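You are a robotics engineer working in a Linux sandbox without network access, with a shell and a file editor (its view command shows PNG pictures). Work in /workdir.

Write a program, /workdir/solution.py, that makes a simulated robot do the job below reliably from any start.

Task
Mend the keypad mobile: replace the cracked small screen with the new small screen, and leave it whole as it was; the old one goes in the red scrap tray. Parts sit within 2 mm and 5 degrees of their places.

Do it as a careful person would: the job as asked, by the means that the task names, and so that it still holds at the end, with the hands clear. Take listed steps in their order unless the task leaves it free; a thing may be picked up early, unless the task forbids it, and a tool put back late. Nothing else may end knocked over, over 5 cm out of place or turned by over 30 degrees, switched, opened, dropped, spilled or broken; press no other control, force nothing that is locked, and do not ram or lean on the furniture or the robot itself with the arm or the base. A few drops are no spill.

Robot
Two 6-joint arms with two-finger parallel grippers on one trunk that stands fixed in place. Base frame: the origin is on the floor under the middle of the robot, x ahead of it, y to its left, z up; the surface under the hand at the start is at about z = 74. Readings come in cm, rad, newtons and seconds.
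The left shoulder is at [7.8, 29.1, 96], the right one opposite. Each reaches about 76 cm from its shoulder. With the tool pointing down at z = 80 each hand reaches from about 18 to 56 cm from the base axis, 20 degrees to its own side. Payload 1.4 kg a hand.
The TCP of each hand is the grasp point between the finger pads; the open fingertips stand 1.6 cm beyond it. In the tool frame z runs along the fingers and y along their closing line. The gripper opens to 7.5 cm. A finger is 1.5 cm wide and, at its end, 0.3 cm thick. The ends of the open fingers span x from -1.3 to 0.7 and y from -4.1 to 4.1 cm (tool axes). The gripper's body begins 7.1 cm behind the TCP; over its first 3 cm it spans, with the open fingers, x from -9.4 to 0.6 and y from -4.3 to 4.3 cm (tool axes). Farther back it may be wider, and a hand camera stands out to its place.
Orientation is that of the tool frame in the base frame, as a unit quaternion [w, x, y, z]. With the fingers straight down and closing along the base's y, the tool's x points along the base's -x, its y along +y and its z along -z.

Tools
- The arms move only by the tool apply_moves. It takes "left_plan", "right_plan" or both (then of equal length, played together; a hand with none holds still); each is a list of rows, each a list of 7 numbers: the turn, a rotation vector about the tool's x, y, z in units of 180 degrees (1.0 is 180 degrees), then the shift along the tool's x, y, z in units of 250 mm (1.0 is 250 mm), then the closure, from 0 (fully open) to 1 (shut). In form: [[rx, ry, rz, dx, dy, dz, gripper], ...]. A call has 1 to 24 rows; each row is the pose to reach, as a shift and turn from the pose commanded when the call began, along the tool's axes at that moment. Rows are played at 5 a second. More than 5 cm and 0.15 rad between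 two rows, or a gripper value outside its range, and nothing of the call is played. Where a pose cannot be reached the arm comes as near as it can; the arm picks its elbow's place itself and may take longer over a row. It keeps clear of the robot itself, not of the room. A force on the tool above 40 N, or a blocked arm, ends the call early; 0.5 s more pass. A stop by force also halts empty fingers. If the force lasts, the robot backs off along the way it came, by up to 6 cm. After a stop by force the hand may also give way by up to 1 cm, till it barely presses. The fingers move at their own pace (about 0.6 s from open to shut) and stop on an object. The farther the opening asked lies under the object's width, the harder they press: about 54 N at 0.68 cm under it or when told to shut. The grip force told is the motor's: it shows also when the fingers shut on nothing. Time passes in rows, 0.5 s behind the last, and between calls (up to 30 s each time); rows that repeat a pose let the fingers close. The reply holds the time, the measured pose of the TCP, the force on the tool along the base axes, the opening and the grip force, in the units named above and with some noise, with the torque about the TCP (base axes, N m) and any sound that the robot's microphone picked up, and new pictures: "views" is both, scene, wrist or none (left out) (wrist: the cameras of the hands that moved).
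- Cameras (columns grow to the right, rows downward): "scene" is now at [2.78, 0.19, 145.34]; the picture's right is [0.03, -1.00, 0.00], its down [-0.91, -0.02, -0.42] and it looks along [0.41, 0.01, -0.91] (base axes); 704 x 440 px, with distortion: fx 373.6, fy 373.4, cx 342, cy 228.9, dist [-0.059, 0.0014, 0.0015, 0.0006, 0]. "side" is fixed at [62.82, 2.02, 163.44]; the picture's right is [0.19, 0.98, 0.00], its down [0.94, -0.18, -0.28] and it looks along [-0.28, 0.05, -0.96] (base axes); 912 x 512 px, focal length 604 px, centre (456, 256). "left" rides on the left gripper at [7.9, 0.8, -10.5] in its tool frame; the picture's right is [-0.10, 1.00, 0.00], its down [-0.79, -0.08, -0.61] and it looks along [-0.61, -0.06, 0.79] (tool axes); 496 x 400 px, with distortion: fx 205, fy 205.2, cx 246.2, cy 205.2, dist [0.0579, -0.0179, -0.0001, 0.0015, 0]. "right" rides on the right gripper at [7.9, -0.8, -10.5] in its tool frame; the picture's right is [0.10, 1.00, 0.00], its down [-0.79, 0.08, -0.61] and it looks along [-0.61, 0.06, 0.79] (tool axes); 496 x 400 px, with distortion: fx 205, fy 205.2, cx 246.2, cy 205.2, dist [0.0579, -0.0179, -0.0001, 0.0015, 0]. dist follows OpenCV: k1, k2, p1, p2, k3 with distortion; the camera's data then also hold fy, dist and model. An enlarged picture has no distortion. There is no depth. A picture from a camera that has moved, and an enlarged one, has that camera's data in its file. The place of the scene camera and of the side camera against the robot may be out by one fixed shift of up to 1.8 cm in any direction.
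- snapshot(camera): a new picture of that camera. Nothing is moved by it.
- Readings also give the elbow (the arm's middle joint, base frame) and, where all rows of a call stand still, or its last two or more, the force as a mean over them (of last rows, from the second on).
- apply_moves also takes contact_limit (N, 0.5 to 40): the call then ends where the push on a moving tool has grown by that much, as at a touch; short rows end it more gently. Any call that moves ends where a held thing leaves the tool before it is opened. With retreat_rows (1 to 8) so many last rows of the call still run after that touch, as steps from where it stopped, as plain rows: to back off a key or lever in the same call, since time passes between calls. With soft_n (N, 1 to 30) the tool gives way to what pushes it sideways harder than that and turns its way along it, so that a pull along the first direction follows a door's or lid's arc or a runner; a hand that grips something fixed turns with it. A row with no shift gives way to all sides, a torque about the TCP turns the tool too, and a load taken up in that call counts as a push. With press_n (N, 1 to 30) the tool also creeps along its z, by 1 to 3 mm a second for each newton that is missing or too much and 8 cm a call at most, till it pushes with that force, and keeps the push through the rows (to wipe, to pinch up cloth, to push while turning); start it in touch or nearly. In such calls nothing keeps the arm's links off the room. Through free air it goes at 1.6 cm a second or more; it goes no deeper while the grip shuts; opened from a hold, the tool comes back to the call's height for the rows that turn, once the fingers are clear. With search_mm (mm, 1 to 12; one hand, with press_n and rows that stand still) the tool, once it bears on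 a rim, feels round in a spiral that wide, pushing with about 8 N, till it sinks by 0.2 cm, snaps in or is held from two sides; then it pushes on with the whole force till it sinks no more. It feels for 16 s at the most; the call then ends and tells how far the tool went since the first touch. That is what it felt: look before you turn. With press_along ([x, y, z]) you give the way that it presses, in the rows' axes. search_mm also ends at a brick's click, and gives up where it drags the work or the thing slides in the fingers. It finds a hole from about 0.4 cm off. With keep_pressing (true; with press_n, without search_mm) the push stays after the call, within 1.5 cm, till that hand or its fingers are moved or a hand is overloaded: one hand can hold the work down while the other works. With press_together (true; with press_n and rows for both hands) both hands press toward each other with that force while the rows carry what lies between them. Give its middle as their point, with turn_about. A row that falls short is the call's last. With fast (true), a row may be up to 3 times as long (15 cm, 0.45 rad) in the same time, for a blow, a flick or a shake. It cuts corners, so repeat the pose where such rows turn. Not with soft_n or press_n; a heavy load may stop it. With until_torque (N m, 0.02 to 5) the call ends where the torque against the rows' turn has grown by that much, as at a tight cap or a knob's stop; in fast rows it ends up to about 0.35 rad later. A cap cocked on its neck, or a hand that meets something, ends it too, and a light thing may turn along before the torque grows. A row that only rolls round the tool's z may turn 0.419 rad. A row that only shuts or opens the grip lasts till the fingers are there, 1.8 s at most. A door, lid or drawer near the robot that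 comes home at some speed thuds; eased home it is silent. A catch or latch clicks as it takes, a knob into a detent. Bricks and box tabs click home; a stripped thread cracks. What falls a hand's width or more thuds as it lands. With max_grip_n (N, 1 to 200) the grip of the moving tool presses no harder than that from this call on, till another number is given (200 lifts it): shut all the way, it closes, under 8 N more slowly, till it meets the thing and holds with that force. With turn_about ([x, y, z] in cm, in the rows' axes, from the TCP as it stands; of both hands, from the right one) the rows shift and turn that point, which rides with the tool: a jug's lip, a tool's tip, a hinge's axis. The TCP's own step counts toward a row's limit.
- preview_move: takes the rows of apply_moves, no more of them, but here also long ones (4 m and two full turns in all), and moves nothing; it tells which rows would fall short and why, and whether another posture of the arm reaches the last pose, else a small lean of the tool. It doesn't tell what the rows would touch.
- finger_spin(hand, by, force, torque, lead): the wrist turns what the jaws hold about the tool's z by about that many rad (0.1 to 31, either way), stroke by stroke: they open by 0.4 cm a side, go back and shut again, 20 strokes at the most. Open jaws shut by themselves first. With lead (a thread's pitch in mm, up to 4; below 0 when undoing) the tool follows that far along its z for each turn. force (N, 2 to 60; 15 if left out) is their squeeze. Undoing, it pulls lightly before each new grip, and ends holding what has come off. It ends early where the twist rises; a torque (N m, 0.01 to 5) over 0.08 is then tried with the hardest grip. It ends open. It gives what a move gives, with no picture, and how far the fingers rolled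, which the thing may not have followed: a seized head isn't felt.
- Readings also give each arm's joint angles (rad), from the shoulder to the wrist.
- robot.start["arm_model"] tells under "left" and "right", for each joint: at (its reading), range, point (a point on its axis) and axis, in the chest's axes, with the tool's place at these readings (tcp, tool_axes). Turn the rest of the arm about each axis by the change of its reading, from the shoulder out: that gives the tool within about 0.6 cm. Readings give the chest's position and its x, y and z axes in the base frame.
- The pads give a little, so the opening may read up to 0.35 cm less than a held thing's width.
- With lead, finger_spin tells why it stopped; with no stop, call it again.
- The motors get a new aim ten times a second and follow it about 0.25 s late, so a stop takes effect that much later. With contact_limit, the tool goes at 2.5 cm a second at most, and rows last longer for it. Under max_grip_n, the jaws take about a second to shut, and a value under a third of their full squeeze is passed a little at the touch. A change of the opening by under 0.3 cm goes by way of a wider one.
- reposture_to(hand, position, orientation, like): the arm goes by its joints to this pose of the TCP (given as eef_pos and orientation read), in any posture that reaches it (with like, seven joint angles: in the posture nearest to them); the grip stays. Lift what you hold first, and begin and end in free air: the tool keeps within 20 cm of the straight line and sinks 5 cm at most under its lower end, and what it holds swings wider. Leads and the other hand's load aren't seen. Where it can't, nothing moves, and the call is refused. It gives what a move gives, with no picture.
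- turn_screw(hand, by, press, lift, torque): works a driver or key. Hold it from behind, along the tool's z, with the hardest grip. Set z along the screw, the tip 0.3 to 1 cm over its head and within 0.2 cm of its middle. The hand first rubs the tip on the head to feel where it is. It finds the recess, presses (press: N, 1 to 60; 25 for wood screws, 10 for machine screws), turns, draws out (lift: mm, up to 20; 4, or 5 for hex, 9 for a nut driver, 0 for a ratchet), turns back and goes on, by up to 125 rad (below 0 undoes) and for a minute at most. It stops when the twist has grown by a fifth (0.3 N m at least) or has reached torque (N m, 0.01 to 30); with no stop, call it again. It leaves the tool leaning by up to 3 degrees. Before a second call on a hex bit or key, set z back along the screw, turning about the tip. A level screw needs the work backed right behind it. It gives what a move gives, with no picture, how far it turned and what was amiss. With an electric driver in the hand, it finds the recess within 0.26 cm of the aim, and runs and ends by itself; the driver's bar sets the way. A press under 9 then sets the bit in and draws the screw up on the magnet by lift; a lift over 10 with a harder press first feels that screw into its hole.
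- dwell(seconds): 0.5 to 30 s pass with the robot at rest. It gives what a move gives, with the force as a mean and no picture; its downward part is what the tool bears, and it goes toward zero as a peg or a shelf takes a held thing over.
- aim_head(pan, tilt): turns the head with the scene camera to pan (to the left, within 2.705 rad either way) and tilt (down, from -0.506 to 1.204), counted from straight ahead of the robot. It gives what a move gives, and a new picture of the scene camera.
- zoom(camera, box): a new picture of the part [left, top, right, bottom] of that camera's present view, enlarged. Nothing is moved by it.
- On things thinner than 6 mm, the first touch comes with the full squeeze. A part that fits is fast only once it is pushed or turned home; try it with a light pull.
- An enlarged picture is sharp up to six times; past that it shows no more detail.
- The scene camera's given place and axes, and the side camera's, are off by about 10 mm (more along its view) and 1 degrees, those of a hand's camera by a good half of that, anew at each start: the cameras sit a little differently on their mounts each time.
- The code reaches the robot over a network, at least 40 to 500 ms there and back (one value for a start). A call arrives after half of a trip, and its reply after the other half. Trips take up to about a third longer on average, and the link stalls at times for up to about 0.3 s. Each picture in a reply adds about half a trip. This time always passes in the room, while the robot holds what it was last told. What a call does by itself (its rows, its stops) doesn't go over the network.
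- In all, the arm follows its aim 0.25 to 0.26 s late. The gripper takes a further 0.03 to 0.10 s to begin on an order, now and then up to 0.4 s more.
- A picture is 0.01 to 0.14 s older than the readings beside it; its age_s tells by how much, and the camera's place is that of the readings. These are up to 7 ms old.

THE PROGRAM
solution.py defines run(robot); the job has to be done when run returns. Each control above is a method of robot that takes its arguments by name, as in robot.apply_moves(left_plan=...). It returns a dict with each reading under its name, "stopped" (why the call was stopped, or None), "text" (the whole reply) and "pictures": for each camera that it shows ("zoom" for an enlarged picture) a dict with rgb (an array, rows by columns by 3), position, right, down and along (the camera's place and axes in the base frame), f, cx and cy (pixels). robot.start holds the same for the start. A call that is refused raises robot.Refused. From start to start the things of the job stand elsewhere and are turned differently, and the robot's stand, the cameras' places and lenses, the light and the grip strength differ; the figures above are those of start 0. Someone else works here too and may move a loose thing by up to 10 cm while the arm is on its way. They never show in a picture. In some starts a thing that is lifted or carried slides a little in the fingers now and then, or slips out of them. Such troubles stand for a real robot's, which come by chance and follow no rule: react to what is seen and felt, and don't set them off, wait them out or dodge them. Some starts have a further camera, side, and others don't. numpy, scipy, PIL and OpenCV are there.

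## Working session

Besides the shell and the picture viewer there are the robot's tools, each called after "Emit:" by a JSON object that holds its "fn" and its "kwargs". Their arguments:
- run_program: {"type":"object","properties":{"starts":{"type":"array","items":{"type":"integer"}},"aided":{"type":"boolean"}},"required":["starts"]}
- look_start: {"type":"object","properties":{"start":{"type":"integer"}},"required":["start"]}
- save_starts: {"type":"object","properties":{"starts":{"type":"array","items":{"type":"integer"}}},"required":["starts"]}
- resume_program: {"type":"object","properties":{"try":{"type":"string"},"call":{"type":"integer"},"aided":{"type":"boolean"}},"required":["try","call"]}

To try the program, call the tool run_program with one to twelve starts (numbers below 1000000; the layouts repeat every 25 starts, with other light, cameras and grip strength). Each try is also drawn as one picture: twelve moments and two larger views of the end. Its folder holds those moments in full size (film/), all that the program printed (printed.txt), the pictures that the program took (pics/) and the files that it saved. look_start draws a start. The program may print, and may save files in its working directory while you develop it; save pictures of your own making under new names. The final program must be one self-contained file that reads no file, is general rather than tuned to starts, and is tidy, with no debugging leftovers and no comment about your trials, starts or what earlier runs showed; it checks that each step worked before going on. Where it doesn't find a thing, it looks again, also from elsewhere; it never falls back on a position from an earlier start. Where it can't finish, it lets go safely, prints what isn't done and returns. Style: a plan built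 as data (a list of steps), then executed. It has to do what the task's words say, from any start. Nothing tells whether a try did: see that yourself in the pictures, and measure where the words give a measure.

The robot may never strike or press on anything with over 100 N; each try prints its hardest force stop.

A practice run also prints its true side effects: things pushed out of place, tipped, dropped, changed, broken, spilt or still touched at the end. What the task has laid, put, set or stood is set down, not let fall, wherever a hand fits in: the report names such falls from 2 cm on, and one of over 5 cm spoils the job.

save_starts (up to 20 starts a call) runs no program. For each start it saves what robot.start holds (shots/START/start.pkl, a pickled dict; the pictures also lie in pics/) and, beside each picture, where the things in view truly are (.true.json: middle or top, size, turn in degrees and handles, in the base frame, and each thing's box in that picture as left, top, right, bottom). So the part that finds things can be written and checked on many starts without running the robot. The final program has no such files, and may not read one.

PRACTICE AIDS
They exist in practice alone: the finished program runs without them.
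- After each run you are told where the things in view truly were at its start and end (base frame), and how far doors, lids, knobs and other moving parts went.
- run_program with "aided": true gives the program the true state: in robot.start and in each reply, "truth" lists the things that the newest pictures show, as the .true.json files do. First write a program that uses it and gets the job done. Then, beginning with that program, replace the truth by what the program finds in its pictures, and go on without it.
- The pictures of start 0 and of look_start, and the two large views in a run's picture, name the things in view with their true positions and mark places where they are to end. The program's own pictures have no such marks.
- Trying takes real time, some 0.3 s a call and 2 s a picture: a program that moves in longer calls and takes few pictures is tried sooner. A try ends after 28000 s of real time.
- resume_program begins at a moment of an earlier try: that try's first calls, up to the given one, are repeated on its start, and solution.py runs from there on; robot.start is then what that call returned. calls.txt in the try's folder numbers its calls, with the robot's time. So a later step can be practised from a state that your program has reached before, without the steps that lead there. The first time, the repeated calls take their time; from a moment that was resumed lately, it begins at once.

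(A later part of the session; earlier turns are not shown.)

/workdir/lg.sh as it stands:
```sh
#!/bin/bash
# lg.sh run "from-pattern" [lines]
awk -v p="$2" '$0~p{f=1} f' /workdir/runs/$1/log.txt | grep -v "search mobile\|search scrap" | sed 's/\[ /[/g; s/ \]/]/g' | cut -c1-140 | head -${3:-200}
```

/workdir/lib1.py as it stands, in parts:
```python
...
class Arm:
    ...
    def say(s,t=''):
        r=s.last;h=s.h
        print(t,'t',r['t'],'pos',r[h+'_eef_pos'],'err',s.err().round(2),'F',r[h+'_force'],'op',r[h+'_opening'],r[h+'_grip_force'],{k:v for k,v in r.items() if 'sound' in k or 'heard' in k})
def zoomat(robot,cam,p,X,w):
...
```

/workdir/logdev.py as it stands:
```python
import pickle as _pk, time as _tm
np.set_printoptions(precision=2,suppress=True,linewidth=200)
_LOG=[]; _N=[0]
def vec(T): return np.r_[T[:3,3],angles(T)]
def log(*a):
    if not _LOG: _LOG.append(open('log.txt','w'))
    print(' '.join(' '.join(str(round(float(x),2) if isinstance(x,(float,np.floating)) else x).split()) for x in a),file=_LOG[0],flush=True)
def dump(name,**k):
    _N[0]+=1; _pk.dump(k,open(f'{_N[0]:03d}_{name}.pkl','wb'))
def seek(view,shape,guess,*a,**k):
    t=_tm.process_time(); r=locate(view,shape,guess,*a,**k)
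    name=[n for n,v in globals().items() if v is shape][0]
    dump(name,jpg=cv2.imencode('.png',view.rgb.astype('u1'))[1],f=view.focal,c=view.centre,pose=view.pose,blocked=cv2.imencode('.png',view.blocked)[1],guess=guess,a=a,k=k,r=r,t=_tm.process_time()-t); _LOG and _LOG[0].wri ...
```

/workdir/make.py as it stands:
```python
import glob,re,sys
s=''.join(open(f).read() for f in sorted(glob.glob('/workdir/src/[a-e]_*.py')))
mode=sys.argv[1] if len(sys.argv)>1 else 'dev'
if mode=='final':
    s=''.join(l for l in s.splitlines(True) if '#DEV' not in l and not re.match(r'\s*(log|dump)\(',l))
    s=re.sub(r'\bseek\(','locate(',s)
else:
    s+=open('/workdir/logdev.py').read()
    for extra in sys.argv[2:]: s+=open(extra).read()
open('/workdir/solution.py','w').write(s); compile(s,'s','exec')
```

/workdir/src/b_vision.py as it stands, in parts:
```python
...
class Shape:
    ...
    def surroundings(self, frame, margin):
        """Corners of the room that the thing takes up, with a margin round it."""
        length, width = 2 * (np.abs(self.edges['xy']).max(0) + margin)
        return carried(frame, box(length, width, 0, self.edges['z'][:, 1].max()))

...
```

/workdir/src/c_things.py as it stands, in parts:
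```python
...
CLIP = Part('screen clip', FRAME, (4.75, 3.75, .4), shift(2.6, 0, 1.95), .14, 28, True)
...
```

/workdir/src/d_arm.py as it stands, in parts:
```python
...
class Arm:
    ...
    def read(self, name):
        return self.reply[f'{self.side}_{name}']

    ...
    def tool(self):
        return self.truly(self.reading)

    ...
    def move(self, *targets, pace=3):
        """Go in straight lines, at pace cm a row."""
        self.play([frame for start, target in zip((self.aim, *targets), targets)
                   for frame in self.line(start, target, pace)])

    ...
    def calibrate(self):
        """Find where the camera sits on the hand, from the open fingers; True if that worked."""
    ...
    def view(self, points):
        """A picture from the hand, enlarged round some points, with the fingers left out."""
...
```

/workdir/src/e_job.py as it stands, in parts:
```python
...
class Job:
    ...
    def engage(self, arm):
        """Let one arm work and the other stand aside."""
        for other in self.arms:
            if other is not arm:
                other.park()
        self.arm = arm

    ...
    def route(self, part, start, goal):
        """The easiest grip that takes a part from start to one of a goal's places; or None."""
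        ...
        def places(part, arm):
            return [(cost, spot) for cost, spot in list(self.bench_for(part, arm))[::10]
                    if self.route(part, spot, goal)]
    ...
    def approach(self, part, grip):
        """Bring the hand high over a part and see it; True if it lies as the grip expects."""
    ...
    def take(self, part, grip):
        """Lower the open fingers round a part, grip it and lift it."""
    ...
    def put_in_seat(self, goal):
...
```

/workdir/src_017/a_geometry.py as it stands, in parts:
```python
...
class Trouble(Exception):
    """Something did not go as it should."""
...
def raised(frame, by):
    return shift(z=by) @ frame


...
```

Emit:
{"fn": "run_program", "kwargs": {"starts": [208,301,304,305,306,309,310,311,312,313]}}

```text
start 208: the program ran to its end; ended at 523 s after 248 calls; force stops 0; side effects: none; picture: runs/019_start208/film.png
truly, at the start (base frame, cm): keypad middle [41.2, -0.5, 76.2], turned -90.0 degrees; new small screen middle [33.3, 14.7, 75.2], turned -97.0 degrees; front cover middle [43.8, -0.5, 76.0], turned -90.0 degrees; cracked small screen middle [46.4, -0.5, 76.0], turned -90.0 degrees; scrap top [43.8, -13.5, 74.4], turned -90.0 degrees; parts mat middle [42.0, 13.7, 74.5], turned -97.0 degrees; red scrap tray middle [43.8, -13.5, 75.1], turned -90.0 degrees; vibration motor middle [33.1, 26.0, 75.2], turned -93.0 degrees; earpiece middle [38.1, 26.0, 75.2], turned -87.0 degrees; charging port board middle [43.3, 26.0, 75.2], turned -93.0 degrees; fingerprint sensor plate middle [48.5, 26.0, 75.0], turned -92.0 degrees; slotted speaker mesh middle [33.7, 34.2, 75.1], turned -90.0 degrees; parts mat middle [43.3, 30.0, 74.5], turned -90.0 degrees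; loudspeaker middle [39.3, 34.2, 75.2], turned -87.0 degrees; twin camera middle [44.9, 34.2, 75.3], turned -94.0 degrees; small main board middle [53.9, 26.0, 75.2], turned -88.0 degrees
truly, at the end (base frame, cm): keypad middle [41.2, -0.5, 76.2], turned -90.0 degrees; new small screen middle [46.4, -0.5, 76.0], turned -90.0 degrees; screen clip middle [46.4, -0.5, 76.1], turned -90.0 degrees; front cover middle [43.8, -0.5, 76.0], turned -90.0 degrees; cracked small screen middle [42.2, -14.3, 74.6], turned -90.0 degrees; scrap top [43.8, -13.5, 74.4], turned -90.0 degrees; slotted speaker mesh middle [33.7, 34.2, 75.1], turned -90.0 degrees; vibration motor middle [33.1, 26.0, 75.2], turned -93.0 degrees; loudspeaker middle [39.3, 34.2, 75.2], turned -87.0 degrees; earpiece middle [38.1, 26.0, 75.2], turned -87.0 degrees; twin camera middle [44.9, 34.2, 75.3], turned -94.0 degrees; charging port board middle [43.3, 26.0, 75.2], turned -93.0 degrees; parts mat middle [43.3, 30.0, 74.5], turned -90.0 degrees; fingerprint sensor plate middle [48.5, 26.0, 75.0], turned -92.0 degrees; compact battery middle [52.3, 34.2, 75.3], turned -92.0 degrees; parts mat middle [42.0, 13.7, 74.5], turned -97.0 degrees
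Trouble: stopped in row 5 (right hand): the held thing left the tool; the commanded pose is now the measured one
Trouble: the screen clip is no longer under the hand

start 301: the program ran to its end; ended at 679 s after 258 calls; force stops 0; side effects: none; picture: runs/019_start301/film.png
truly, at the start (base frame, cm): keypad middle [47.2, 4.0, 76.2], turned -45.0 degrees; new small screen middle [31.4, 8.8, 75.2], turned -52.0 degrees; front cover middle [49.0, 5.9, 76.0], turned -45.0 degrees; cracked small screen middle [50.8, 7.7, 76.0], turned -45.0 degrees; scrap top [58.2, -3.3, 74.4], turned -45.0 degrees; parts mat middle [38.3, 14.2, 74.5], turned -52.0 degrees; charging port board middle [29.9, 24.2, 75.2], turned -48.0 degrees; earpiece middle [26.2, 20.6, 75.2], turned -42.0 degrees; fingerprint sensor plate middle [33.6, 27.9, 75.0], turned -47.0 degrees; vibration motor middle [22.7, 17.0, 75.2], turned -48.0 degrees; parts mat middle [27.1, 27.1, 74.5], turned -45.0 degrees; small main board middle [37.4, 31.7, 75.2], turned -43.0 degrees; twin camera middle [25.3, 31.2, 75.3], turned -49.0 degrees; loudspeaker middle [21.3, 27.2, 75.2], turned -42.0 degrees; slotted speaker mesh middle [17.3, 23.3, 75.1], turned -45.0 degrees; compact battery middle [30.5, 36.4, 75.3], turned -47.0 degrees
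truly, at the end (base frame, cm): keypad middle [47.1, 4.0, 76.2], turned -45.0 degrees; new small screen middle [50.8, 7.7, 76.0], turned -45.0 degrees; screen clip middle [50.8, 7.7, 76.1], turned -45.0 degrees; front cover middle [49.0, 5.9, 76.0], turned -45.0 degrees; cracked small screen middle [57.3, -3.2, 74.6], turned -25.0 degrees; scrap top [58.0, -3.2, 74.4], turned -45.0 degrees; compact battery middle [30.5, 36.4, 75.3], turned -47.0 degrees; twin camera middle [25.3, 31.2, 75.3], turned -49.0 degrees; fingerprint sensor plate middle [33.6, 27.9, 75.0], turned -47.0 degrees; small main board middle [37.4, 31.7, 75.2], turned -43.0 degrees; parts mat middle [27.1, 27.1, 74.5], turned -45.0 degrees; loudspeaker middle [21.3, 27.2, 75.2], turned -42.0 degrees; charging port board middle [29.9, 24.2, 75.2], turned -48.0 degrees; earpiece middle [26.2, 20.6, 75.2], turned -42.0 degrees; slotted speaker mesh middle [17.3, 23.3, 75.1], turned -45.0 degrees; leaflet middle [36.5, 60.6, 87.3], turned -45.0 degrees
Trouble: the fingers get no hold of the cracked screen
Trouble: the screen clip is no longer under the hand

start 304: the program ran to its end; ended at 398 s after 192 calls; force stops 0; side effects: none; picture: runs/019_start304/film.png
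truly, at the start (base frame, cm): keypad middle [43.6, 0.5, 76.2], turned -45.0 degrees; new small screen middle [31.8, 7.0, 75.2], turned -41.0 degrees; front cover middle [45.5, 2.3, 76.0], turned -45.0 degrees; cracked small screen middle [47.3, 4.2, 76.0], turned -45.0 degrees; scrap top [54.7, -6.9, 74.4], turned -45.0 degrees; earpiece middle [22.7, 17.0, 75.2], turned -42.0 degrees; charging port board middle [26.4, 20.7, 75.2], turned -48.0 degrees; parts mat middle [37.6, 13.6, 74.5], turned -41.0 degrees; vibration motor middle [19.2, 13.5, 75.2], turned -48.0 degrees; fingerprint sensor plate middle [30.1, 24.4, 75.0], turned -47.0 degrees; parts mat middle [23.6, 23.5, 74.5], turned -45.0 degrees; small main board middle [33.9, 28.2, 75.2], turned -43.0 degrees; red scrap tray middle [54.7, -6.9, 75.1], turned -45.0 degrees; loudspeaker middle [17.8, 23.7, 75.2], turned -42.0 degrees; twin camera middle [21.7, 27.6, 75.3], turned -49.0 degrees; compact battery middle [26.9, 32.9, 75.3], turned -47.0 degrees
truly, at the end (base frame, cm): keypad middle [43.6, 0.5, 76.2], turned -45.0 degrees; new small screen middle [47.3, 4.2, 76.0], turned -45.0 degrees; screen clip middle [47.3, 4.2, 76.1], turned -45.0 degrees; front cover middle [45.5, 2.3, 76.0], turned -45.0 degrees; cracked small screen middle [53.7, -6.7, 74.6], turned -26.0 degrees; scrap top [54.4, -6.7, 74.4], turned -45.0 degrees; compact battery middle [26.9, 32.9, 75.3], turned -47.0 degrees; twin camera middle [21.7, 27.6, 75.3], turned -49.0 degrees; small main board middle [33.9, 28.2, 75.2], turned -43.0 degrees; fingerprint sensor plate middle [30.1, 24.4, 75.0], turned -47.0 degrees; parts mat middle [23.6, 23.5, 74.5], turned -45.0 degrees; charging port board middle [26.4, 20.7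, 75.2], turned -48.0 degrees; loudspeaker middle [17.8, 23.7, 75.2], turned -42.0 degrees; earpiece middle [22.7, 17.0, 75.2], turned -42.0 degrees; leaflet middle [33.0, 57.0, 87.3], turned -45.0 degrees; vibration motor middle [19.2, 13.5, 75.2], turned -48.0 degrees

start 305: the program ran to its end; ended at 556 s after 224 calls; force stops 0; side effects: none; picture: runs/019_start305/film.png
truly, at the start (base frame, cm): keypad middle [47.2, 4.0, 76.2], turned -45.0 degrees; new small screen middle [33.1, 8.6, 75.2], turned -39.0 degrees; front cover middle [49.0, 5.9, 76.0], turned -45.0 degrees; cracked small screen middle [50.8, 7.7, 76.0], turned -45.0 degrees; scrap top [58.2, -3.3, 74.4], turned -45.0 degrees; charging port board middle [29.9, 24.2, 75.2], turned -48.0 degrees; fingerprint sensor plate middle [33.6, 27.9, 75.0], turned -47.0 degrees; earpiece middle [26.2, 20.6, 75.2], turned -42.0 degrees; small main board middle [37.4, 31.7, 75.2], turned -43.0 degrees; parts mat middle [38.6, 15.5, 74.5], turned -39.0 degrees; parts mat middle [27.1, 27.1, 74.5], turned -45.0 degrees; twin camera middle [25.3, 31.2, 75.3], turned -49.0 degrees; vibration motor middle [22.7, 17.0, 75.2], turned -48.0 degrees; loudspeaker middle [21.3, 27.2, 75.2], turned -42.0 degrees; compact battery middle [30.5, 36.4, 75.3], turned -47.0 degrees; slotted speaker mesh middle [17.3, 23.3, 75.1], turned -45.0 degrees
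truly, at the end (base frame, cm): keypad middle [47.2, 4.0, 76.2], turned -45.0 degrees; new small screen middle [50.9, 7.7, 76.0], turned -45.0 degrees; screen clip middle [50.8, 7.7, 76.1], turned -45.0 degrees; front cover middle [49.0, 5.9, 76.0], turned -45.0 degrees; cracked small screen middle [57.4, -3.6, 74.6], turned -45.0 degrees; scrap top [58.3, -3.4, 74.4], turned -45.0 degrees; compact battery middle [30.5, 36.4, 75.3], turned -47.0 degrees; twin camera middle [25.3, 31.2, 75.3], turned -49.0 degrees; fingerprint sensor plate middle [33.6, 27.9, 75.0], turned -47.0 degrees; small main board middle [37.4, 31.7, 75.2], turned -43.0 degrees; loudspeaker middle [21.3, 27.2, 75.2], turned -42.0 degrees; parts mat middle [27.1, 27.1, 74.5], turned -45.0 degrees; charging port board middle [29.9, 24.2, 75.2], turned -48.0 degrees; earpiece middle [26.2, 20.6, 75.2], turned -42.0 degrees; slotted speaker mesh middle [17.3, 23.3, 75.1], turned -45.0 degrees; leaflet middle [36.5, 60.6, 87.3], turned -45.0 degrees
Trouble: stopped in row 5 (left hand): the held thing left the tool; the commanded pose is now the measured one

start 306: the program ran to its end; ended at 467 s after 204 calls; force stops 0; side effects: none; picture: runs/019_start306/film.png
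truly, at the start (base frame, cm): keypad middle [47.2, 4.0, 76.2], turned -45.0 degrees; new small screen middle [33.3, 9.2, 75.2], turned -40.0 degrees; front cover middle [49.0, 5.9, 76.0], turned -45.0 degrees; cracked small screen middle [50.8, 7.7, 76.0], turned -45.0 degrees; scrap top [58.2, -3.3, 74.4], turned -45.0 degrees; earpiece middle [26.2, 20.6, 75.2], turned -42.0 degrees; vibration motor middle [22.7, 17.0, 75.2], turned -48.0 degrees; charging port board middle [29.9, 24.2, 75.2], turned -48.0 degrees; parts mat middle [39.0, 15.9, 74.5], turned -40.0 degrees; fingerprint sensor plate middle [33.6, 27.9, 75.0], turned -47.0 degrees; parts mat middle [27.1, 27.1, 74.5], turned -45.0 degrees; loudspeaker middle [21.3, 27.2, 75.2], turned -42.0 degrees; slotted speaker mesh middle [17.3, 23.3, 75.1], turned -45.0 degrees; twin camera middle [25.3, 31.2, 75.3], turned -49.0 degrees; small main board middle [37.4, 31.7, 75.2], turned -43.0 degrees; compact battery middle [30.5, 36.4, 75.3], turned -47.0 degrees
truly, at the end (base frame, cm): keypad middle [47.2, 4.0, 76.2], turned -45.0 degrees; new small screen middle [50.9, 7.7, 76.0], turned -45.0 degrees; screen clip middle [50.8, 7.7, 76.1], turned -45.0 degrees; front cover middle [49.0, 5.9, 76.0], turned -45.0 degrees; cracked small screen middle [57.5, -3.6, 74.6], turned -45.0 degrees; scrap top [58.3, -3.4, 74.4], turned -45.0 degrees; twin camera middle [25.3, 31.2, 75.3], turned -49.0 degrees; compact battery middle [30.5, 36.4, 75.3], turned -47.0 degrees; loudspeaker middle [21.3, 27.2, 75.2], turned -42.0 degrees; charging port board middle [29.9, 24.2, 75.2], turned -48.0 degrees; fingerprint sensor plate middle [33.6, 27.9, 75.0], turned -47.0 degrees; parts mat middle [27.1, 27.1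, 74.5], turned -45.0 degrees; small main board middle [37.4, 31.7, 75.2], turned -43.0 degrees; earpiece middle [26.2, 20.6, 75.2], turned -42.0 degrees; slotted speaker mesh middle [17.3, 23.3, 75.1], turned -45.0 degrees; vibration motor middle [22.7, 17.0, 75.2], turned -48.0 degrees

start 309: the program ran to its end; ended at 538 s after 214 calls; force stops 0; side effects: none; picture: runs/019_start309/film.png
truly, at the start (base frame, cm): keypad middle [43.6, 0.5, 76.2], turned -45.0 degrees; new small screen middle [27.8, 1.1, 75.2], turned -39.0 degrees; front cover middle [45.5, 2.3, 76.0], turned -45.0 degrees; cracked small screen middle [47.3, 4.2, 76.0], turned -45.0 degrees; scrap top [54.7, -6.9, 74.4], turned -45.0 degrees; parts mat middle [33.4, 7.9, 74.5], turned -39.0 degrees; earpiece middle [22.7, 17.0, 75.2], turned -42.0 degrees; charging port board middle [26.4, 20.7, 75.2], turned -48.0 degrees; vibration motor middle [19.2, 13.5, 75.2], turned -48.0 degrees; fingerprint sensor plate middle [30.1, 24.4, 75.0], turned -47.0 degrees; parts mat middle [23.6, 23.5, 74.5], turned -45.0 degrees; small main board middle [33.9, 28.2, 75.2], turned -43.0 degrees; loudspeaker middle [17.8, 23.7, 75.2], turned -42.0 degrees; twin camera middle [21.7, 27.6, 75.3], turned -49.0 degrees; compact battery middle [26.9, 32.9, 75.3], turned -47.0 degrees; red scrap tray middle [54.7, -6.9, 75.1], turned -45.0 degrees
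truly, at the end (base frame, cm): keypad middle [43.6, 0.5, 76.2], turned -45.0 degrees; new small screen middle [47.3, 4.2, 76.0], turned -45.0 degrees; screen clip middle [49.1, 15.0, 74.2], turned -45.0 degrees; front cover middle [35.3, -7.6, 74.5], turned -45.0 degrees; cracked small screen middle [53.9, -6.9, 74.6], turned -46.0 degrees; scrap top [54.6, -6.8, 74.4], turned -45.0 degrees; compact battery middle [26.9, 32.9, 75.3], turned -47.0 degrees; twin camera middle [21.7, 27.6, 75.3], turned -49.0 degrees; small main board middle [33.9, 28.2, 75.2], turned -43.0 degrees; fingerprint sensor plate middle [30.1, 24.4, 75.0], turned -47.0 degrees; parts mat middle [23.6, 23.5, 74.5], turned -45.0 degrees; charging port board middle [26.4, 20.7, 75.2], turned -48.0 degrees; loudspeaker middle [17.8, 23.7, 75.2], turned -42.0 degrees; earpiece middle [22.7, 17.0, 75.2], turned -42.0 degrees; leaflet middle [33.0, 57.0, 87.3], turned -45.0 degrees; vibration motor middle [19.2, 13.5, 75.2], turned -48.0 degrees
Trouble: the screen clip is no longer under the hand
Trouble: the screen clip is no longer under the hand
Trouble: the screen clip is no longer under the hand
Not done: click on the screen clip; click on the front cover

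start 310: the program ran to its end; ended at 423 s after 138 calls; force stops 0; side effects: none; picture: runs/019_start310/film.png
truly, at the start (base frame, cm): keypad middle [47.2, 4.0, 76.2], turned -45.0 degrees; new small screen middle [33.0, 8.9, 75.2], turned -44.0 degrees; front cover middle [49.0, 5.9, 76.0], turned -45.0 degrees; cracked small screen middle [50.8, 7.7, 76.0], turned -45.0 degrees; scrap top [58.2, -3.3, 74.4], turned -45.0 degrees; earpiece middle [26.2, 20.6, 75.2], turned -42.0 degrees; vibration motor middle [22.7, 17.0, 75.2], turned -48.0 degrees; charging port board middle [29.9, 24.2, 75.2], turned -48.0 degrees; parts mat middle [39.1, 15.2, 74.5], turned -44.0 degrees; fingerprint sensor plate middle [33.6, 27.9, 75.0], turned -47.0 degrees; parts mat middle [27.1, 27.1, 74.5], turned -45.0 degrees; loudspeaker middle [21.3, 27.2, 75.2], turned -42.0 degrees; slotted speaker mesh middle [17.3, 23.3, 75.1], turned -45.0 degrees; twin camera middle [25.3, 31.2, 75.3], turned -49.0 degrees; small main board middle [37.4, 31.7, 75.2], turned -43.0 degrees; compact battery middle [30.5, 36.4, 75.3], turned -47.0 degrees
truly, at the end (base frame, cm): keypad middle [47.2, 4.0, 76.2], turned -45.0 degrees; new small screen middle [33.0, 8.9, 75.2], turned -44.0 degrees; screen clip middle [42.8, 6.9, 75.2], turned -74.0 degrees; front cover middle [39.1, -4.6, 74.5], turned -45.0 degrees; cracked small screen middle [50.8, 7.7, 76.0], turned -45.0 degrees; scrap top [58.2, -3.3, 74.4], turned -45.0 degrees; compact battery middle [30.5, 36.4, 75.3], turned -47.0 degrees; twin camera middle [25.3, 31.2, 75.3], turned -49.0 degrees; fingerprint sensor plate middle [33.6, 27.9, 75.0], turned -47.0 degrees; loudspeaker middle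 [21.3, 27.2, 75.2], turned -42.0 degrees; parts mat middle [27.1, 27.1, 74.5], turned -45.0 degrees; small main board middle [37.4, 31.7, 75.2], turned -43.0 degrees; charging port board middle [29.9, 24.2, 75.2], turned -48.0 degrees; earpiece middle [26.2, 20.6, 75.2], turned -42.0 degrees; slotted speaker mesh middle [17.3, 23.3, 75.1], turned -45.0 degrees; vibration motor middle [22.7, 17.0, 75.2], turned -48.0 degrees
Trouble: stopped in row 6 (left hand): the held thing left the tool; the commanded pose is now the measured one
Trouble: stopped in row 9 (left hand): the held thing left the tool; the commanded pose is now the measured one
Trouble: the screen clip is no longer under the hand
Not done: take off the screen clip; put the cracked screen in the scrap tray; put in the new screen; click on the screen clip; click on the front cover

start 311: the program ran to its end; ended at 754 s after 321 calls; force stops 0; side effects: none; picture: runs/019_start311/film.png
truly, at the start (base frame, cm): keypad middle [47.2, 4.0, 76.2], turned -45.0 degrees; new small screen middle [35.2, 11.1, 75.2], turned -46.0 degrees; front cover middle [49.0, 5.9, 76.0], turned -45.0 degrees; cracked small screen middle [50.8, 7.7, 76.0], turned -45.0 degrees; scrap top [58.2, -3.3, 74.4], turned -45.0 degrees; charging port board middle [29.9, 24.2, 75.2], turned -48.0 degrees; fingerprint sensor plate middle [33.6, 27.9, 75.0], turned -47.0 degrees; parts mat middle [41.5, 17.2, 74.5], turned -46.0 degrees; earpiece middle [26.2, 20.6, 75.2], turned -42.0 degrees; small main board middle [37.4, 31.7, 75.2], turned -43.0 degrees; parts mat middle [27.1, 27.1, 74.5], turned -45.0 degrees; vibration motor middle [22.7, 17.0, 75.2], turned -48.0 degrees; twin camera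 middle [25.3, 31.2, 75.3], turned -49.0 degrees; compact battery middle [30.5, 36.4, 75.3], turned -47.0 degrees; loudspeaker middle [21.3, 27.2, 75.2], turned -42.0 degrees; slotted speaker mesh middle [17.3, 23.3, 75.1], turned -45.0 degrees
truly, at the end (base frame, cm): keypad middle [47.2, 4.0, 76.2], turned -45.0 degrees; new small screen middle [50.8, 7.7, 76.0], turned -45.0 degrees; screen clip middle [50.9, 7.7, 76.3], turned -45.0 degrees; front cover middle [46.1, -10.9, 74.5], turned -69.0 degrees; cracked small screen middle [57.3, -3.2, 74.6], turned -24.0 degrees; scrap top [58.0, -3.2, 74.4], turned -45.0 degrees; compact battery middle [30.5, 36.4, 75.3], turned -47.0 degrees; twin camera middle [25.3, 31.2, 75.3], turned -49.0 degrees; fingerprint sensor plate middle [33.6, 27.9, 75.0], turned -47.0 degrees; small main board middle [37.4, 31.7, 75.2], turned -43.0 degrees; parts mat middle [27.1, 27.1, 74.5], turned -45.0 degrees; charging port board middle [29.9, 24.2, 75.2], turned -48.0 degrees; loudspeaker middle [21.3, 27.2, 75.2], turned -42.0 degrees; earpiece middle [26.2, 20.6, 75.2], turned -42.0 degrees; slotted speaker mesh middle [17.3, 23.3, 75.1], turned -45.0 degrees; vibration motor middle [22.7, 17.0, 75.2], turned -48.0 degrees
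Trouble: stopped in row 4 (left hand): the held thing left the tool; the commanded pose is now the measured one
Trouble: the front cover is no longer under the hand
Trouble: the holder does not show in the hand's picture
Trouble: the holder does not show in the hand's picture
Not done: click on the front cover

start 312: the program ran to its end; ended at 683 s after 314 calls; force stops 0; side effects: none; picture: runs/019_start312/film.png
truly, at the start (base frame, cm): keypad middle [43.6, 0.5, 76.2], turned -45.0 degrees; new small screen middle [29.1, 5.4, 75.2], turned -43.0 degrees; front cover middle [45.5, 2.3, 76.0], turned -45.0 degrees; cracked small screen middle [47.3, 4.2, 76.0], turned -45.0 degrees; scrap top [54.7, -6.9, 74.4], turned -45.0 degrees; parts mat middle [35.0, 11.9, 74.5], turned -43.0 degrees; earpiece middle [22.7, 17.0, 75.2], turned -42.0 degrees; charging port board middle [26.4, 20.7, 75.2], turned -48.0 degrees; vibration motor middle [19.2, 13.5, 75.2], turned -48.0 degrees; fingerprint sensor plate middle [30.1, 24.4, 75.0], turned -47.0 degrees; parts mat middle [23.6, 23.5, 74.5], turned -45.0 degrees; small main board middle [33.9, 28.2, 75.2], turned -43.0 degrees; loudspeaker middle [17.8, 23.7, 75.2], turned -42.0 degrees; twin camera middle [21.7, 27.6, 75.3], turned -49.0 degrees; compact battery middle [26.9, 32.9, 75.3], turned -47.0 degrees; red scrap tray middle [54.7, -6.9, 75.1], turned -45.0 degrees
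truly, at the end (base frame, cm): keypad middle [43.6, 0.5, 76.2], turned -45.0 degrees; new small screen middle [47.3, 4.2, 76.0], turned -45.0 degrees; screen clip middle [41.2, 2.5, 75.9], turned -28.0 degrees; front cover middle [35.3, -7.5, 74.5], turned -45.0 degrees; cracked small screen middle [52.7, -7.3, 74.6], turned -56.0 degrees; scrap top [54.1, -6.5, 74.4], turned -45.0 degrees; compact battery middle [26.9, 32.9, 75.3], turned -47.0 degrees; small main board middle [33.9, 28.2, 75.2], turned -43.0 degrees; twin camera middle [21.7, 27.6, 75.3], turned -49.0 degrees; fingerprint sensor plate middle [30.1, 24.4, 75.0], turned -47.0 degrees; parts mat middle [23.6, 23.5, 74.5], turned -45.0 degrees; leaflet middle [33.0, 57.0, 87.3], turned -45.0 degrees; charging port board middle [26.4, 20.7, 75.2], turned -48.0 degrees; loudspeaker middle [17.8, 23.7, 75.2], turned -42.0 degrees; earpiece middle [22.7, 17.0, 75.2], turned -42.0 degrees; vibration motor middle [19.2, 13.5, 75.2], turned -48.0 degrees
Trouble: stopped in row 12 (left hand): the held thing left the tool; the commanded pose is now the measured one
Trouble: stopped in row 18 (left hand): the held thing left the tool; the commanded pose is now the measured one
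Trouble: the screen clip was not found
Trouble: the screen clip was not found
Not done: click on the screen clip; click on the front cover

start 313: the program ran to its end; ended at 417 s after 197 calls; force stops 0; side effects: none; picture: runs/019_start313/film.png
truly, at the start (base frame, cm): keypad middle [43.6, 0.5, 76.2], turned -45.0 degrees; new small screen middle [29.4, 6.4, 75.2], turned -51.0 degrees; front cover middle [45.5, 2.3, 76.0], turned -45.0 degrees; cracked small screen middle [47.3, 4.2, 76.0], turned -45.0 degrees; scrap top [54.7, -6.9, 74.4], turned -45.0 degrees; fingerprint sensor plate middle [30.1, 24.4, 75.0], turned -47.0 degrees; charging port board middle [26.4, 20.7, 75.2], turned -48.0 degrees; small main board middle [33.9, 28.2, 75.2], turned -43.0 degrees; parts mat middle [36.2, 12.0, 74.5], turned -51.0 degrees; earpiece middle [22.7, 17.0, 75.2], turned -42.0 degrees; parts mat middle [23.6, 23.5, 74.5], turned -45.0 degrees; twin camera middle [21.7, 27.6, 75.3], turned -49.0 degrees; compact battery middle [26.9, 32.9, 75.3], turned -47.0 degrees; vibration motor middle [19.2, 13.5, 75.2], turned -48.0 degrees; loudspeaker middle [17.8, 23.7, 75.2], turned -42.0 degrees; leaflet middle [63.1, 21.3, 87.3], turned -41.0 degrees
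truly, at the end (base frame, cm): keypad middle [43.6, 0.5, 76.2], turned -45.0 degrees; new small screen middle [47.3, 4.2, 76.0], turned -45.0 degrees; screen clip middle [47.3, 4.2, 76.1], turned -45.0 degrees; front cover middle [45.5, 2.3, 76.0], turned -45.0 degrees; cracked small screen middle [54.0, -6.9, 74.6], turned -44.0 degrees; scrap top [54.7, -7.0, 74.4], turned -45.0 degrees; compact battery middle [26.9, 32.9, 75.3], turned -47.0 degrees; twin camera middle [21.7, 27.6, 75.3], turned -49.0 degrees; small main board middle [33.9, 28.2, 75.2], turned -43.0 degrees; fingerprint sensor plate middle [30.1, 24.4, 75.0], turned -47.0 degrees; parts mat middle [23.6, 23.5, 74.5], turned -45.0 degrees; charging port board middle [26.4, 20.7, 75.2], turned -48.0 degrees; loudspeaker middle [17.8, 23.7, 75.2], turned -42.0 degrees; earpiece middle [22.7, 17.0, 75.2], turned -42.0 degrees; leaflet middle [33.0, 57.0, 87.3], turned -45.0 degrees; vibration motor middle [19.2, 13.5, 75.2], turned -48.0 degrees
```

```bash
cd /workdir; for s in 208 305 310 311 312; do echo "##### $s"; grep -v "search mobile\|search scrap\|settle\|mount\|bias" runs/019_start$s/log.txt | sed 's/\[ /[/g; s/ \]/]/g' | grep -B5 "left the tool" | cut -c1-120; done; echo; grep -h "shut\|====" runs/019*/log.txt | grep -v "find\|measure" | awk '/====/{p=$0} /shut/{a[p]=a[p]" "$2} END{for(k in a)print k,a[k]}'; grep -h there runs/019*/log.txt | sed 's/#[0-9]* //g' | awk '{a[$3]=a[$3]" "$4} END{for(k in a)print k,a[k]}'
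```

```text
##### 208
#29 align 0.98 [-0.04 -0.01 -0.06 0.02 -0.05 0.13]
#30 there screen clip 0.93
#31 align 0.97 [-0.04 0.11 0.06 0.18 0.01 0.02]
#32 there screen clip 0.95
shut -0.11 [-0.12 -0.01 -0.16 0.07 -0.12 0.03]
TROUBLE stopped in row 5 (right hand): the held thing left the tool; the commanded pose is now the measured one
##### 305
#32 align 0.87 [-0.15 -0.13 0.04 0.12 -0.12 -0.19]
#33 there screen clip 0.98
#34 align 0.81 [0.05 0.03 0.01 -0.16 0.31 0.04]
#35 there screen clip 0.93
shut -0.03 [-0.01 0.04 -0.05 0.03 0.02 0.07]
TROUBLE stopped in row 5 (left hand): the held thing left the tool; the commanded pose is now the measured one
##### 310
#30 align 0.96 [-0.04 -0. -0.02 0.06 -0.03 0.04]
#31 there screen clip 0.94
#32 align 0.97 [-0.13 -0.03 0.09 -0.07 0.04 -0.12]
#33 there screen clip 0.93
shut -0.06 [-0.05 -0.05 -0.05 0.15 -0.02 -0.04]
TROUBLE stopped in row 6 (left hand): the held thing left the tool; the commanded pose is now the measured one
--
heard pop
shut -0.08 [0.02 0.04 -0.04 -0.11 0.07 -0.02]
lift 2.2 1.8 [0.2, -0.5, 0.2] 3.67
#52 #53 #54 #55 held screen clip 0.94 [-0.04 -0.07 0.01 -0.11 0.19 -0.01]
carry [28. 2. 74. 0. 0. 44.86]
TROUBLE stopped in row 9 (left hand): the held thing left the tool; the commanded pose is now the measured one
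##### 311
#26 align 0.98 [-0.04 -0.02 -0.05 0.05 -0.19 0.1]
#27 there screen clip 0.95
#28 align 0.98 [-0.04 -0.03 0.03 0.04 -0.05 -0.12]
#29 there screen clip 0.95
shut -0.08 [-0. -0.02 -0.06 -0.16 0.14 0.05]
TROUBLE stopped in row 4 (left hand): the held thing left the tool; the commanded pose is now the measured one
##### 312
shut 0.35 [-0.06 0.02 0.11 0.02 -0.19 0.15]
shut -0.06 [-0.01 0.02 0.05 0.05 0.06 0.05]
lift 2.2 1.75 [-0.1, -0.4, 0.1] 3.34
#43 held cracked screen 0.97 [0.05 0.03 0.01 -0.09 -0.2 -0.27]
carry [52.69 -7.3 75.39 -19.65 -11.08 43.92]
TROUBLE stopped in row 12 (left hand): the held thing left the tool; the commanded pose is now the measured one
--
#84 see screen clip 0.93 [-0.14 0.02 0.11 0.36 0.51 0.19]
shut -0.07 [0. -0.05 -0.01 -0.03 0.1 -0.11]
lift 2.2 1.87 [0.2, -0.7, -1.2] 3.68
#85 held screen clip 0.81 [0.1 -0.05 -0.02 -0.22 -0.75 0.05]
carry [46.33 3.46 75.95 0. 0. 44.48]
TROUBLE stopped in row 18 (left hand): the held thing left the tool; the commanded pose is now the measured one

==== take off the screen clip  -0.11 -0.05 -3.75 -0.05 -0.08 -0.03 -0.03 -3.74 -0.06 -0.06 -0.06 -0.08 -0.08 -0.05 -0.09 -0.07
==== take off the front cover  -0.12 -0.09 -0.11 -0.09 -0.09 -0.09 -0.09 -0.08 -0.09 -0.1
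==== click on the screen clip  -0.07 -0.07 -0.07 -0.04 -0.08 -0.05 -0.07 -0.07
==== put in the new screen  -0.1 -0.06 -0.08 -0.08 -0.07 -0.1 -0.07 -0.08 -0.08
==== put the cracked screen in the scrap tray  -0.1 0.36 0.33 -3.4 -0.07 -0.08 -0.1 -0.08 0.31 -3.4 -0.09 -0.09 0.35 -0.06 -0.12 -0.08
==== click on the front cover  -0.08 -0.07 -0.1 -0.09 -0.1 -0.1 -0.12 -0.09
clip  0.96 0.93 0.95 0.95 0.95 0.94 0.95 0.92 0.97 0.94 0.95 0.97 0.98 0.93 0.97 0.96 0.97 0.95 0.95 0.95 0.95 0.94 0.96 0.94 0.93 0.96 0.93 0.97 0.95 0.95 0.95 0.96 0.98 0.95 0.95 0.96 0.95 0.95
screen  0.99 1.0 0.99 0.99 0.99 0.99 0.98 0.99 1.0 1.0 0.99 0.97 0.97 0.98 0.98 0.99 0.99 1.0 1.0 1.0 1.0 0.99 0.99 0.99 0.99 0.98 0.98 0.99 0.99
cover  0.94 0.93 0.94 0.94 0.94 0.94 0.93 0.92 0.93 0.69 0.73 0.7 0.94 0.93 0.93 0.94 0.92 0.93 0.94 0.92 0.93 0.94 0.93 0.94 0.94 0.94 0.91 0.92 0.9 0.91
```

```bash
cd /workdir; for s in 208 305 310 311; do echo "##### $s"; ./lg.sh 019_start$s "take off the screen clip" 60 | grep -v "mount\|bias\|there\|align" | sed '/carry/q'; done; grep -h "lift\|====\|heard" runs/019_start30[1469]/log.txt | grep -A3 "take off" | grep -v "^--" | cut -c1-70
```

```text
##### 208
==== take off the screen clip
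grip screen clip right 0 7 True
settle [-0.06 -0.03 -0.21]
settle [-0.15 -0.02 -0.21]
settle [-0.02 -0.01 -0.01]
shut -0.11 [-0.12 -0.01 -0.16 0.07 -0.12 0.03]
TROUBLE stopped in row 5 (right hand): the held thing left the tool; the commanded pose is now the measured one
grip screen clip right 0 7 True
grip screen clip right 0 7 True
#40 #41 see screen clip 0.96 [0.43 -0.27 1.24 -0.53 0.02 0.35]
settle [-0.09 0. -0.05]
settle [0. -0.01 0.01]
shut -0.05 [-0.01 0.03 -0.04 -0.05 -0.03 -0.2]
heard pop
lift 2.2 1.92 [0.3, -0.3, -0.4] 3.7
#46 #47 #48 #49 held screen clip 0.89 [-0.01 0.06 -0.01 0.19 -0.03 0.32]
carry [35. -10. 74. 0. 0. 0.38]
##### 305
==== take off the screen clip
grip screen clip left 180 0 True
settle [-0.09 0.11 -0.18]
settle [-0.15 0.05 -0.11]
settle [0.02 -0.04 -0.]
shut -0.03 [-0.01 0.04 -0.05 0.03 0.02 0.07]
TROUBLE stopped in row 5 (left hand): the held thing left the tool; the commanded pose is now the measured one
grip screen clip left 180 0 True
grip screen clip left 180 0 True
#48 #49 see screen clip 0.97 [-0.09 -0.01 1.23 0.33 -0.64 0.]
settle [-0.1 -0.06 -0.03]
settle [0.04 -0.05 0.05]
shut -0.03 [0. 0.01 0.04 0.18 -0.11 -0.17]
heard pop
lift 2.2 1.83 [2.6, -1.4, -1.5] 3.72
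#54 held screen clip 0.86 [-0. -0.03 -0.02 -0.04 -0.13 0.33]
carry [33. -2. 74. 0. 0. 45.05]
##### 310
==== take off the screen clip
grip screen clip left 0 0 True
settle [-0.19 0.09 -0.24]
settle [0.05 -0.01 0.05]
shut -0.06 [-0.05 -0.05 -0.05 0.15 -0.02 -0.04]
TROUBLE stopped in row 6 (left hand): the held thing left the tool; the commanded pose is now the measured one
grip screen clip left 0 0 True
grip screen clip left 180 0 True
#46 #47 see screen clip 0.95 [-0.28 0.16 1.27 0.27 -0.13 -0.23]
settle [0.03 -0.07 0.07]
settle [-0.02 -0.02 -0.02]
heard pop
shut -0.08 [0.02 0.04 -0.04 -0.11 0.07 -0.02]
lift 2.2 1.8 [0.2, -0.5, 0.2] 3.67
#52 #53 #54 #55 held screen clip 0.94 [-0.04 -0.07 0.01 -0.11 0.19 -0.01]
carry [28. 2. 74. 0. 0. 44.86]
##### 311
==== take off the screen clip
grip screen clip left 0 0 True
settle [-0.03 -0.02 0.]
settle [-0.12 0.05 -0.09]
settle [-0.1 0.04 -0.16]
settle [0.11 -0.1 0.21]
settle [-0.16 0.07 -0.25]
settle [0.08 -0.05 0.06]
shut -0.08 [-0. -0.02 -0.06 -0.16 0.14 0.05]
TROUBLE stopped in row 4 (left hand): the held thing left the tool; the commanded pose is now the measured one
grip screen clip left 0 0 True
grip screen clip left 0 0 True
#42 #43 see screen clip 0.97 [-0.16 0.14 1.21 -0.09 0.29 -0.13]
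settle [-0.05 0.06 -0.03]
settle [0.02 -0.01 0.04]
heard pop
shut -0.05 [-0.01 -0.04 -0.05 -0.06 -0.02 0.1]
lift 2.2 1.86 [2.8, -0.6, -0.4] 3.7
#48 held screen clip 0.84 [0.04 -0.02 -0. 0.27 -0.1 0.07]
carry [30. 0. 74. 0. 0. 44.41]
==== take off the front cover
heard pop
lift 2.2 1.91 [-0.2, 0.3, -1.5] 4.71
==== take off the screen clip
heard pop
lift 2.2 1.96 [0.4, 0.0, 0.6] 3.7
==== put the cracked screen in the scrap tray
==== take off the front cover
heard pop
lift 2.2 1.45 [-2.5, 1.9, -1.5] 4.69
==== take off the screen clip
heard pop
lift 2.2 1.73 [0.6, -1.3, -1.1] 3.67
==== put the cracked screen in the scrap tray
==== take off the front cover
heard pop
lift 2.2 1.73 [-0.2, -0.3, 0.5] 4.71
==== take off the screen clip
heard pop
lift 2.2 1.74 [1.1, -0.4, -0.6] 3.69
==== put the cracked screen in the scrap tray
==== take off the front cover
heard pop
lift 2.2 1.76 [0.6, -0.9, -0.4] 4.71
==== take off the screen clip
heard pop
lift 2.2 1.82 [0.3, -0.1, -0.2] 3.69
==== put the cracked screen in the scrap tray
```

```bash
cd /workdir; grep -n "left the tool" runs/019_start305/calls.txt | head; head -c 1500 runs/019_start305/calls.txt
```

```text
1 1.2 s reposture_to
2 2.7 s reposture_to
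3 4.1 s aim_head
4 4.6 s zoom
5 16.0 s zoom
6 27.8 s zoom
7 31.2 s zoom
8 35.7 s reposture_to
9 37.3 s apply_moves
10 37.6 s zoom
11 38.9 s zoom
12 44.7 s reposture_to
13 45.0 s zoom
14 48.6 s zoom
15 51.6 s zoom
16 53.4 s zoom
17 56.5 s reposture_to
18 58.1 s apply_moves
19 58.4 s zoom
20 61.8 s apply_moves
21 62.1 s zoom
22 68.7 s apply_moves
23 69.0 s zoom
24 75.7 s apply_moves
25 81.3 s apply_moves
26 84.0 s apply_moves
27 86.3 s apply_moves
28 86.7 s zoom
29 92.5 s apply_moves
30 92.8 s zoom
31 96.5 s apply_moves
32 97.7 s apply_moves
33 98.7 s apply_moves
34 99.7 s apply_moves
35 100.7 s apply_moves
36 101.8 s apply_moves
37 102.9 s apply_moves
38 103.9 s apply_moves
39 104.9 s apply_moves
40 106.0 s apply_moves
41 107.9 s apply_moves
42 109.6 s apply_moves
43 110.8 s apply_moves
44 111.1 s zoom
45 114.1 s apply_moves
46 115.8 s reposture_to
47 116.1 s zoom
48 119.5 s reposture_to
49 120.9 s apply_moves
50 121.2 s zoom
51 124.2 s apply_moves
52 124.5 s zoom
53 126.5 s apply_moves
54 132.1 s apply_moves
55 132.4 s zoom
56 138.8 s apply_moves
57 144.5 s apply_moves
58 147.1 s apply_moves
59 148.8 s apply_moves
60 150.3 s apply_moves
61 152.3 s apply_moves
62 153.9 s reposture_to
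63 155.4 s aim_head
64 155.9 s zoom
65 162.7 s zoom
66 169.8 s zoom
67 176.6 s zoom
68 183.8 s zoom
69 191.4 s zoom
70 198.8 s zoom
71 207.5 s zoom
72 210.4 s zoom
73 213.2 s zoom
74 217.8 s reposture_to
75 219.4 s apply_moves
76 219.8 s zoom
77 220.8 s zo
```

```bash
cd /workdir; cat > exp.py <<'EOF'
def lift(self):
    arm, part = self.arm, self.part
    start, low = arm.aim, arm.tool
    log('  L0', arm.read('force'), arm.read('opening'), arm.read('grip_force'))
    for height in np.arange(.3, 5, .3):
        try:
            arm.move(raised(start, height), pace=.31)
        finally:
            log('  L', height, (inv(self.holder) @ arm.tool - inv(self.holder) @ low)[:3, 3], arm.read('force'), arm.read('opening'), arm.read('grip_force'))
        if part is CLIP and height < 1.6:
            v = arm.view(part.shape.surroundings(self.places[part], .8))
            s, T = seek(v, part.shape, arm.tool @ self.held, .3, 2, (0, -.15), .2, 3)
            log('     in hand', s, vec(inv(arm.tool @ self.held) @ T))
        if arm.tool[2, 3] - low[2, 3] > 1.6:
            return
    raise Trouble('stuck')
Job.lift = lift
def again(job, squeeze):
    CLIP.squeeze = squeeze
    grip = job.route(CLIP, job.places[CLIP], job.seat_for)
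    job.engage(grip.arm)
    if not grip.arm.calibrated:
        job.calibrate(grip.arm)
    job.approach(CLIP, grip)
    job.take(CLIP, grip)
    job.put_in_seat(job.seat_for)
PLAN = PLAN[:2] + PLAN[3:4] + [(f'clip {s}', again, (s,)) for s in (28, 28, 50, 14)]
TRIES = 2
EOF
python3 make.py dev exp.py
```

```text
(no output)
```

Emit:
{"fn": "run_program", "kwargs": {"starts": [305,311,208]}}

```text
start 305: the program ran to its end; ended at 651 s after 277 calls; force stops 0; side effects: none; picture: runs/020_start305/film.png
truly, at the start (base frame, cm): keypad middle [47.2, 4.0, 76.2], turned -45.0 degrees; new small screen middle [33.1, 8.6, 75.2], turned -39.0 degrees; front cover middle [49.0, 5.9, 76.0], turned -45.0 degrees; cracked small screen middle [50.8, 7.7, 76.0], turned -45.0 degrees; scrap top [58.2, -3.3, 74.4], turned -45.0 degrees; charging port board middle [29.9, 24.2, 75.2], turned -48.0 degrees; fingerprint sensor plate middle [33.6, 27.9, 75.0], turned -47.0 degrees; earpiece middle [26.2, 20.6, 75.2], turned -42.0 degrees; small main board middle [37.4, 31.7, 75.2], turned -43.0 degrees; parts mat middle [38.6, 15.5, 74.5], turned -39.0 degrees; parts mat middle [27.1, 27.1, 74.5], turned -45.0 degrees; twin camera middle [25.3, 31.2, 75.3], turned -49.0 degrees; vibration motor middle [22.7, 17.0, 75.2], turned -48.0 degrees; loudspeaker middle [21.3, 27.2, 75.2], turned -42.0 degrees; compact battery middle [30.5, 36.4, 75.3], turned -47.0 degrees; slotted speaker mesh middle [17.3, 23.3, 75.1], turned -45.0 degrees
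truly, at the end (base frame, cm): keypad middle [47.2, 4.0, 76.2], turned -45.0 degrees; new small screen middle [33.1, 8.6, 75.2], turned -39.0 degrees; screen clip middle [50.8, 7.7, 76.1], turned -45.0 degrees; front cover middle [39.0, -5.0, 74.5], turned -45.0 degrees; cracked small screen middle [50.9, 7.7, 76.0], turned -45.0 degrees; scrap top [58.2, -3.3, 74.4], turned -45.0 degrees; compact battery middle [30.5, 36.4, 75.3], turned -47.0 degrees; twin camera middle [25.3, 31.2, 75.3], turned -49.0 degrees; fingerprint sensor plate middle [33.6, 27.9, 75.0], turned -47.0 degrees; loudspeaker middle [21.3, 27.2, 75.2], turned -42.0 degrees; parts mat middle [27.1, 27.1, 74.5], turned -45.0 degrees; small main board middle [37.4, 31.7, 75.2], turned -43.0 degrees; charging port board middle [29.9, 24.2, 75.2], turned -48.0 degrees; earpiece middle [26.2, 20.6, 75.2], turned -42.0 degrees; slotted speaker mesh middle [17.3, 23.3, 75.1], turned -45.0 degrees; vibration motor middle [22.7, 17.0, 75.2], turned -48.0 degrees
Trouble: stopped in row 12 (left hand): the held thing left the tool; the commanded pose is now the measured one
Trouble: stopped in row 1 (left hand): the held thing left the tool; the commanded pose is now the measured one

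start 311: the program ran to its end; ended at 840 s after 340 calls; force stops 0; side effects: none; picture: runs/020_start311/film.png
truly, at the start (base frame, cm): keypad middle [47.2, 4.0, 76.2], turned -45.0 degrees; new small screen middle [35.2, 11.1, 75.2], turned -46.0 degrees; front cover middle [49.0, 5.9, 76.0], turned -45.0 degrees; cracked small screen middle [50.8, 7.7, 76.0], turned -45.0 degrees; scrap top [58.2, -3.3, 74.4], turned -45.0 degrees; charging port board middle [29.9, 24.2, 75.2], turned -48.0 degrees; fingerprint sensor plate middle [33.6, 27.9, 75.0], turned -47.0 degrees; parts mat middle [41.5, 17.2, 74.5], turned -46.0 degrees; earpiece middle [26.2, 20.6, 75.2], turned -42.0 degrees; small main board middle [37.4, 31.7, 75.2], turned -43.0 degrees; parts mat middle [27.1, 27.1, 74.5], turned -45.0 degrees; vibration motor middle [22.7, 17.0, 75.2], turned -48.0 degrees; twin camera middle [25.3, 31.2, 75.3], turned -49.0 degrees; compact battery middle [30.5, 36.4, 75.3], turned -47.0 degrees; loudspeaker middle [21.3, 27.2, 75.2], turned -42.0 degrees; slotted speaker mesh middle [17.3, 23.3, 75.1], turned -45.0 degrees
truly, at the end (base frame, cm): keypad middle [47.2, 4.0, 76.2], turned -45.0 degrees; new small screen middle [35.2, 11.1, 75.2], turned -46.0 degrees; screen clip middle [50.8, 7.7, 76.1], turned -45.0 degrees; front cover middle [38.9, -3.8, 74.5], turned -44.0 degrees; cracked small screen middle [50.8, 7.7, 76.0], turned -45.0 degrees; scrap top [58.2, -3.3, 74.4], turned -45.0 degrees; compact battery middle [30.5, 36.4, 75.3], turned -47.0 degrees; twin camera middle [25.3, 31.2, 75.3], turned -49.0 degrees; fingerprint sensor plate middle [33.6, 27.9, 75.0], turned -47.0 degrees; small main board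 middle [37.4, 31.7, 75.2], turned -43.0 degrees; parts mat middle [27.1, 27.1, 74.5], turned -45.0 degrees; charging port board middle [29.9, 24.2, 75.2], turned -48.0 degrees; loudspeaker middle [21.3, 27.2, 75.2], turned -42.0 degrees; earpiece middle [26.2, 20.6, 75.2], turned -42.0 degrees; slotted speaker mesh middle [17.3, 23.3, 75.1], turned -45.0 degrees; vibration motor middle [22.7, 17.0, 75.2], turned -48.0 degrees
Trouble: the screen clip does not go home
Trouble: stopped in row 1 (left hand): the held thing left the tool; the commanded pose is now the measured one

start 208: the program ran to its end; ended at 641 s after 252 calls; force stops 0; side effects: none; picture: runs/020_start208/film.png
truly, at the start (base frame, cm): keypad middle [41.2, -0.5, 76.2], turned -90.0 degrees; new small screen middle [33.3, 14.7, 75.2], turned -97.0 degrees; front cover middle [43.8, -0.5, 76.0], turned -90.0 degrees; cracked small screen middle [46.4, -0.5, 76.0], turned -90.0 degrees; scrap top [43.8, -13.5, 74.4], turned -90.0 degrees; parts mat middle [42.0, 13.7, 74.5], turned -97.0 degrees; red scrap tray middle [43.8, -13.5, 75.1], turned -90.0 degrees; vibration motor middle [33.1, 26.0, 75.2], turned -93.0 degrees; earpiece middle [38.1, 26.0, 75.2], turned -87.0 degrees; charging port board middle [43.3, 26.0, 75.2], turned -93.0 degrees; fingerprint sensor plate middle [48.5, 26.0, 75.0], turned -92.0 degrees; slotted speaker mesh middle [33.7, 34.2, 75.1], turned -90.0 degrees; parts mat middle [43.3, 30.0, 74.5], turned -90.0 degrees; loudspeaker middle [39.3, 34.2, 75.2], turned -87.0 degrees; twin camera middle [44.9, 34.2, 75.3], turned -94.0 degrees; small main board middle [53.9, 26.0, 75.2], turned -88.0 degrees
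truly, at the end (base frame, cm): keypad middle [41.2, -0.5, 76.2], turned -90.0 degrees; new small screen middle [33.3, 14.7, 75.2], turned -97.0 degrees; screen clip middle [32.8, 1.9, 75.1], turned -93.0 degrees; front cover middle [29.4, 1.2, 74.5], turned -86.0 degrees; cracked small screen middle [46.4, -0.5, 76.0], turned -90.0 degrees; scrap top [43.8, -13.5, 74.4], turned -90.0 degrees; slotted speaker mesh middle [33.7, 34.2, 75.1], turned -90.0 degrees; vibration motor middle [33.1, 26.0, 75.2], turned -93.0 degrees; loudspeaker middle [39.3, 34.2, 75.2], turned -87.0 degrees; earpiece middle [38.1, 26.0, 75.2], turned -87.0 degrees; twin camera middle [44.9, 34.2, 75.3], turned -94.0 degrees; charging port board middle [43.3, 26.0, 75.2], turned -93.0 degrees; parts mat middle [43.3, 30.0, 74.5], turned -90.0 degrees; fingerprint sensor plate middle [48.5, 26.0, 75.0], turned -92.0 degrees; compact battery middle [52.3, 34.2, 75.3], turned -92.0 degrees; parts mat middle [42.0, 13.7, 74.5], turned -97.0 degrees
Trouble: the screen clip does not go home
Trouble: the fingers missed the screen clip
Not done: clip 50; clip 14
```

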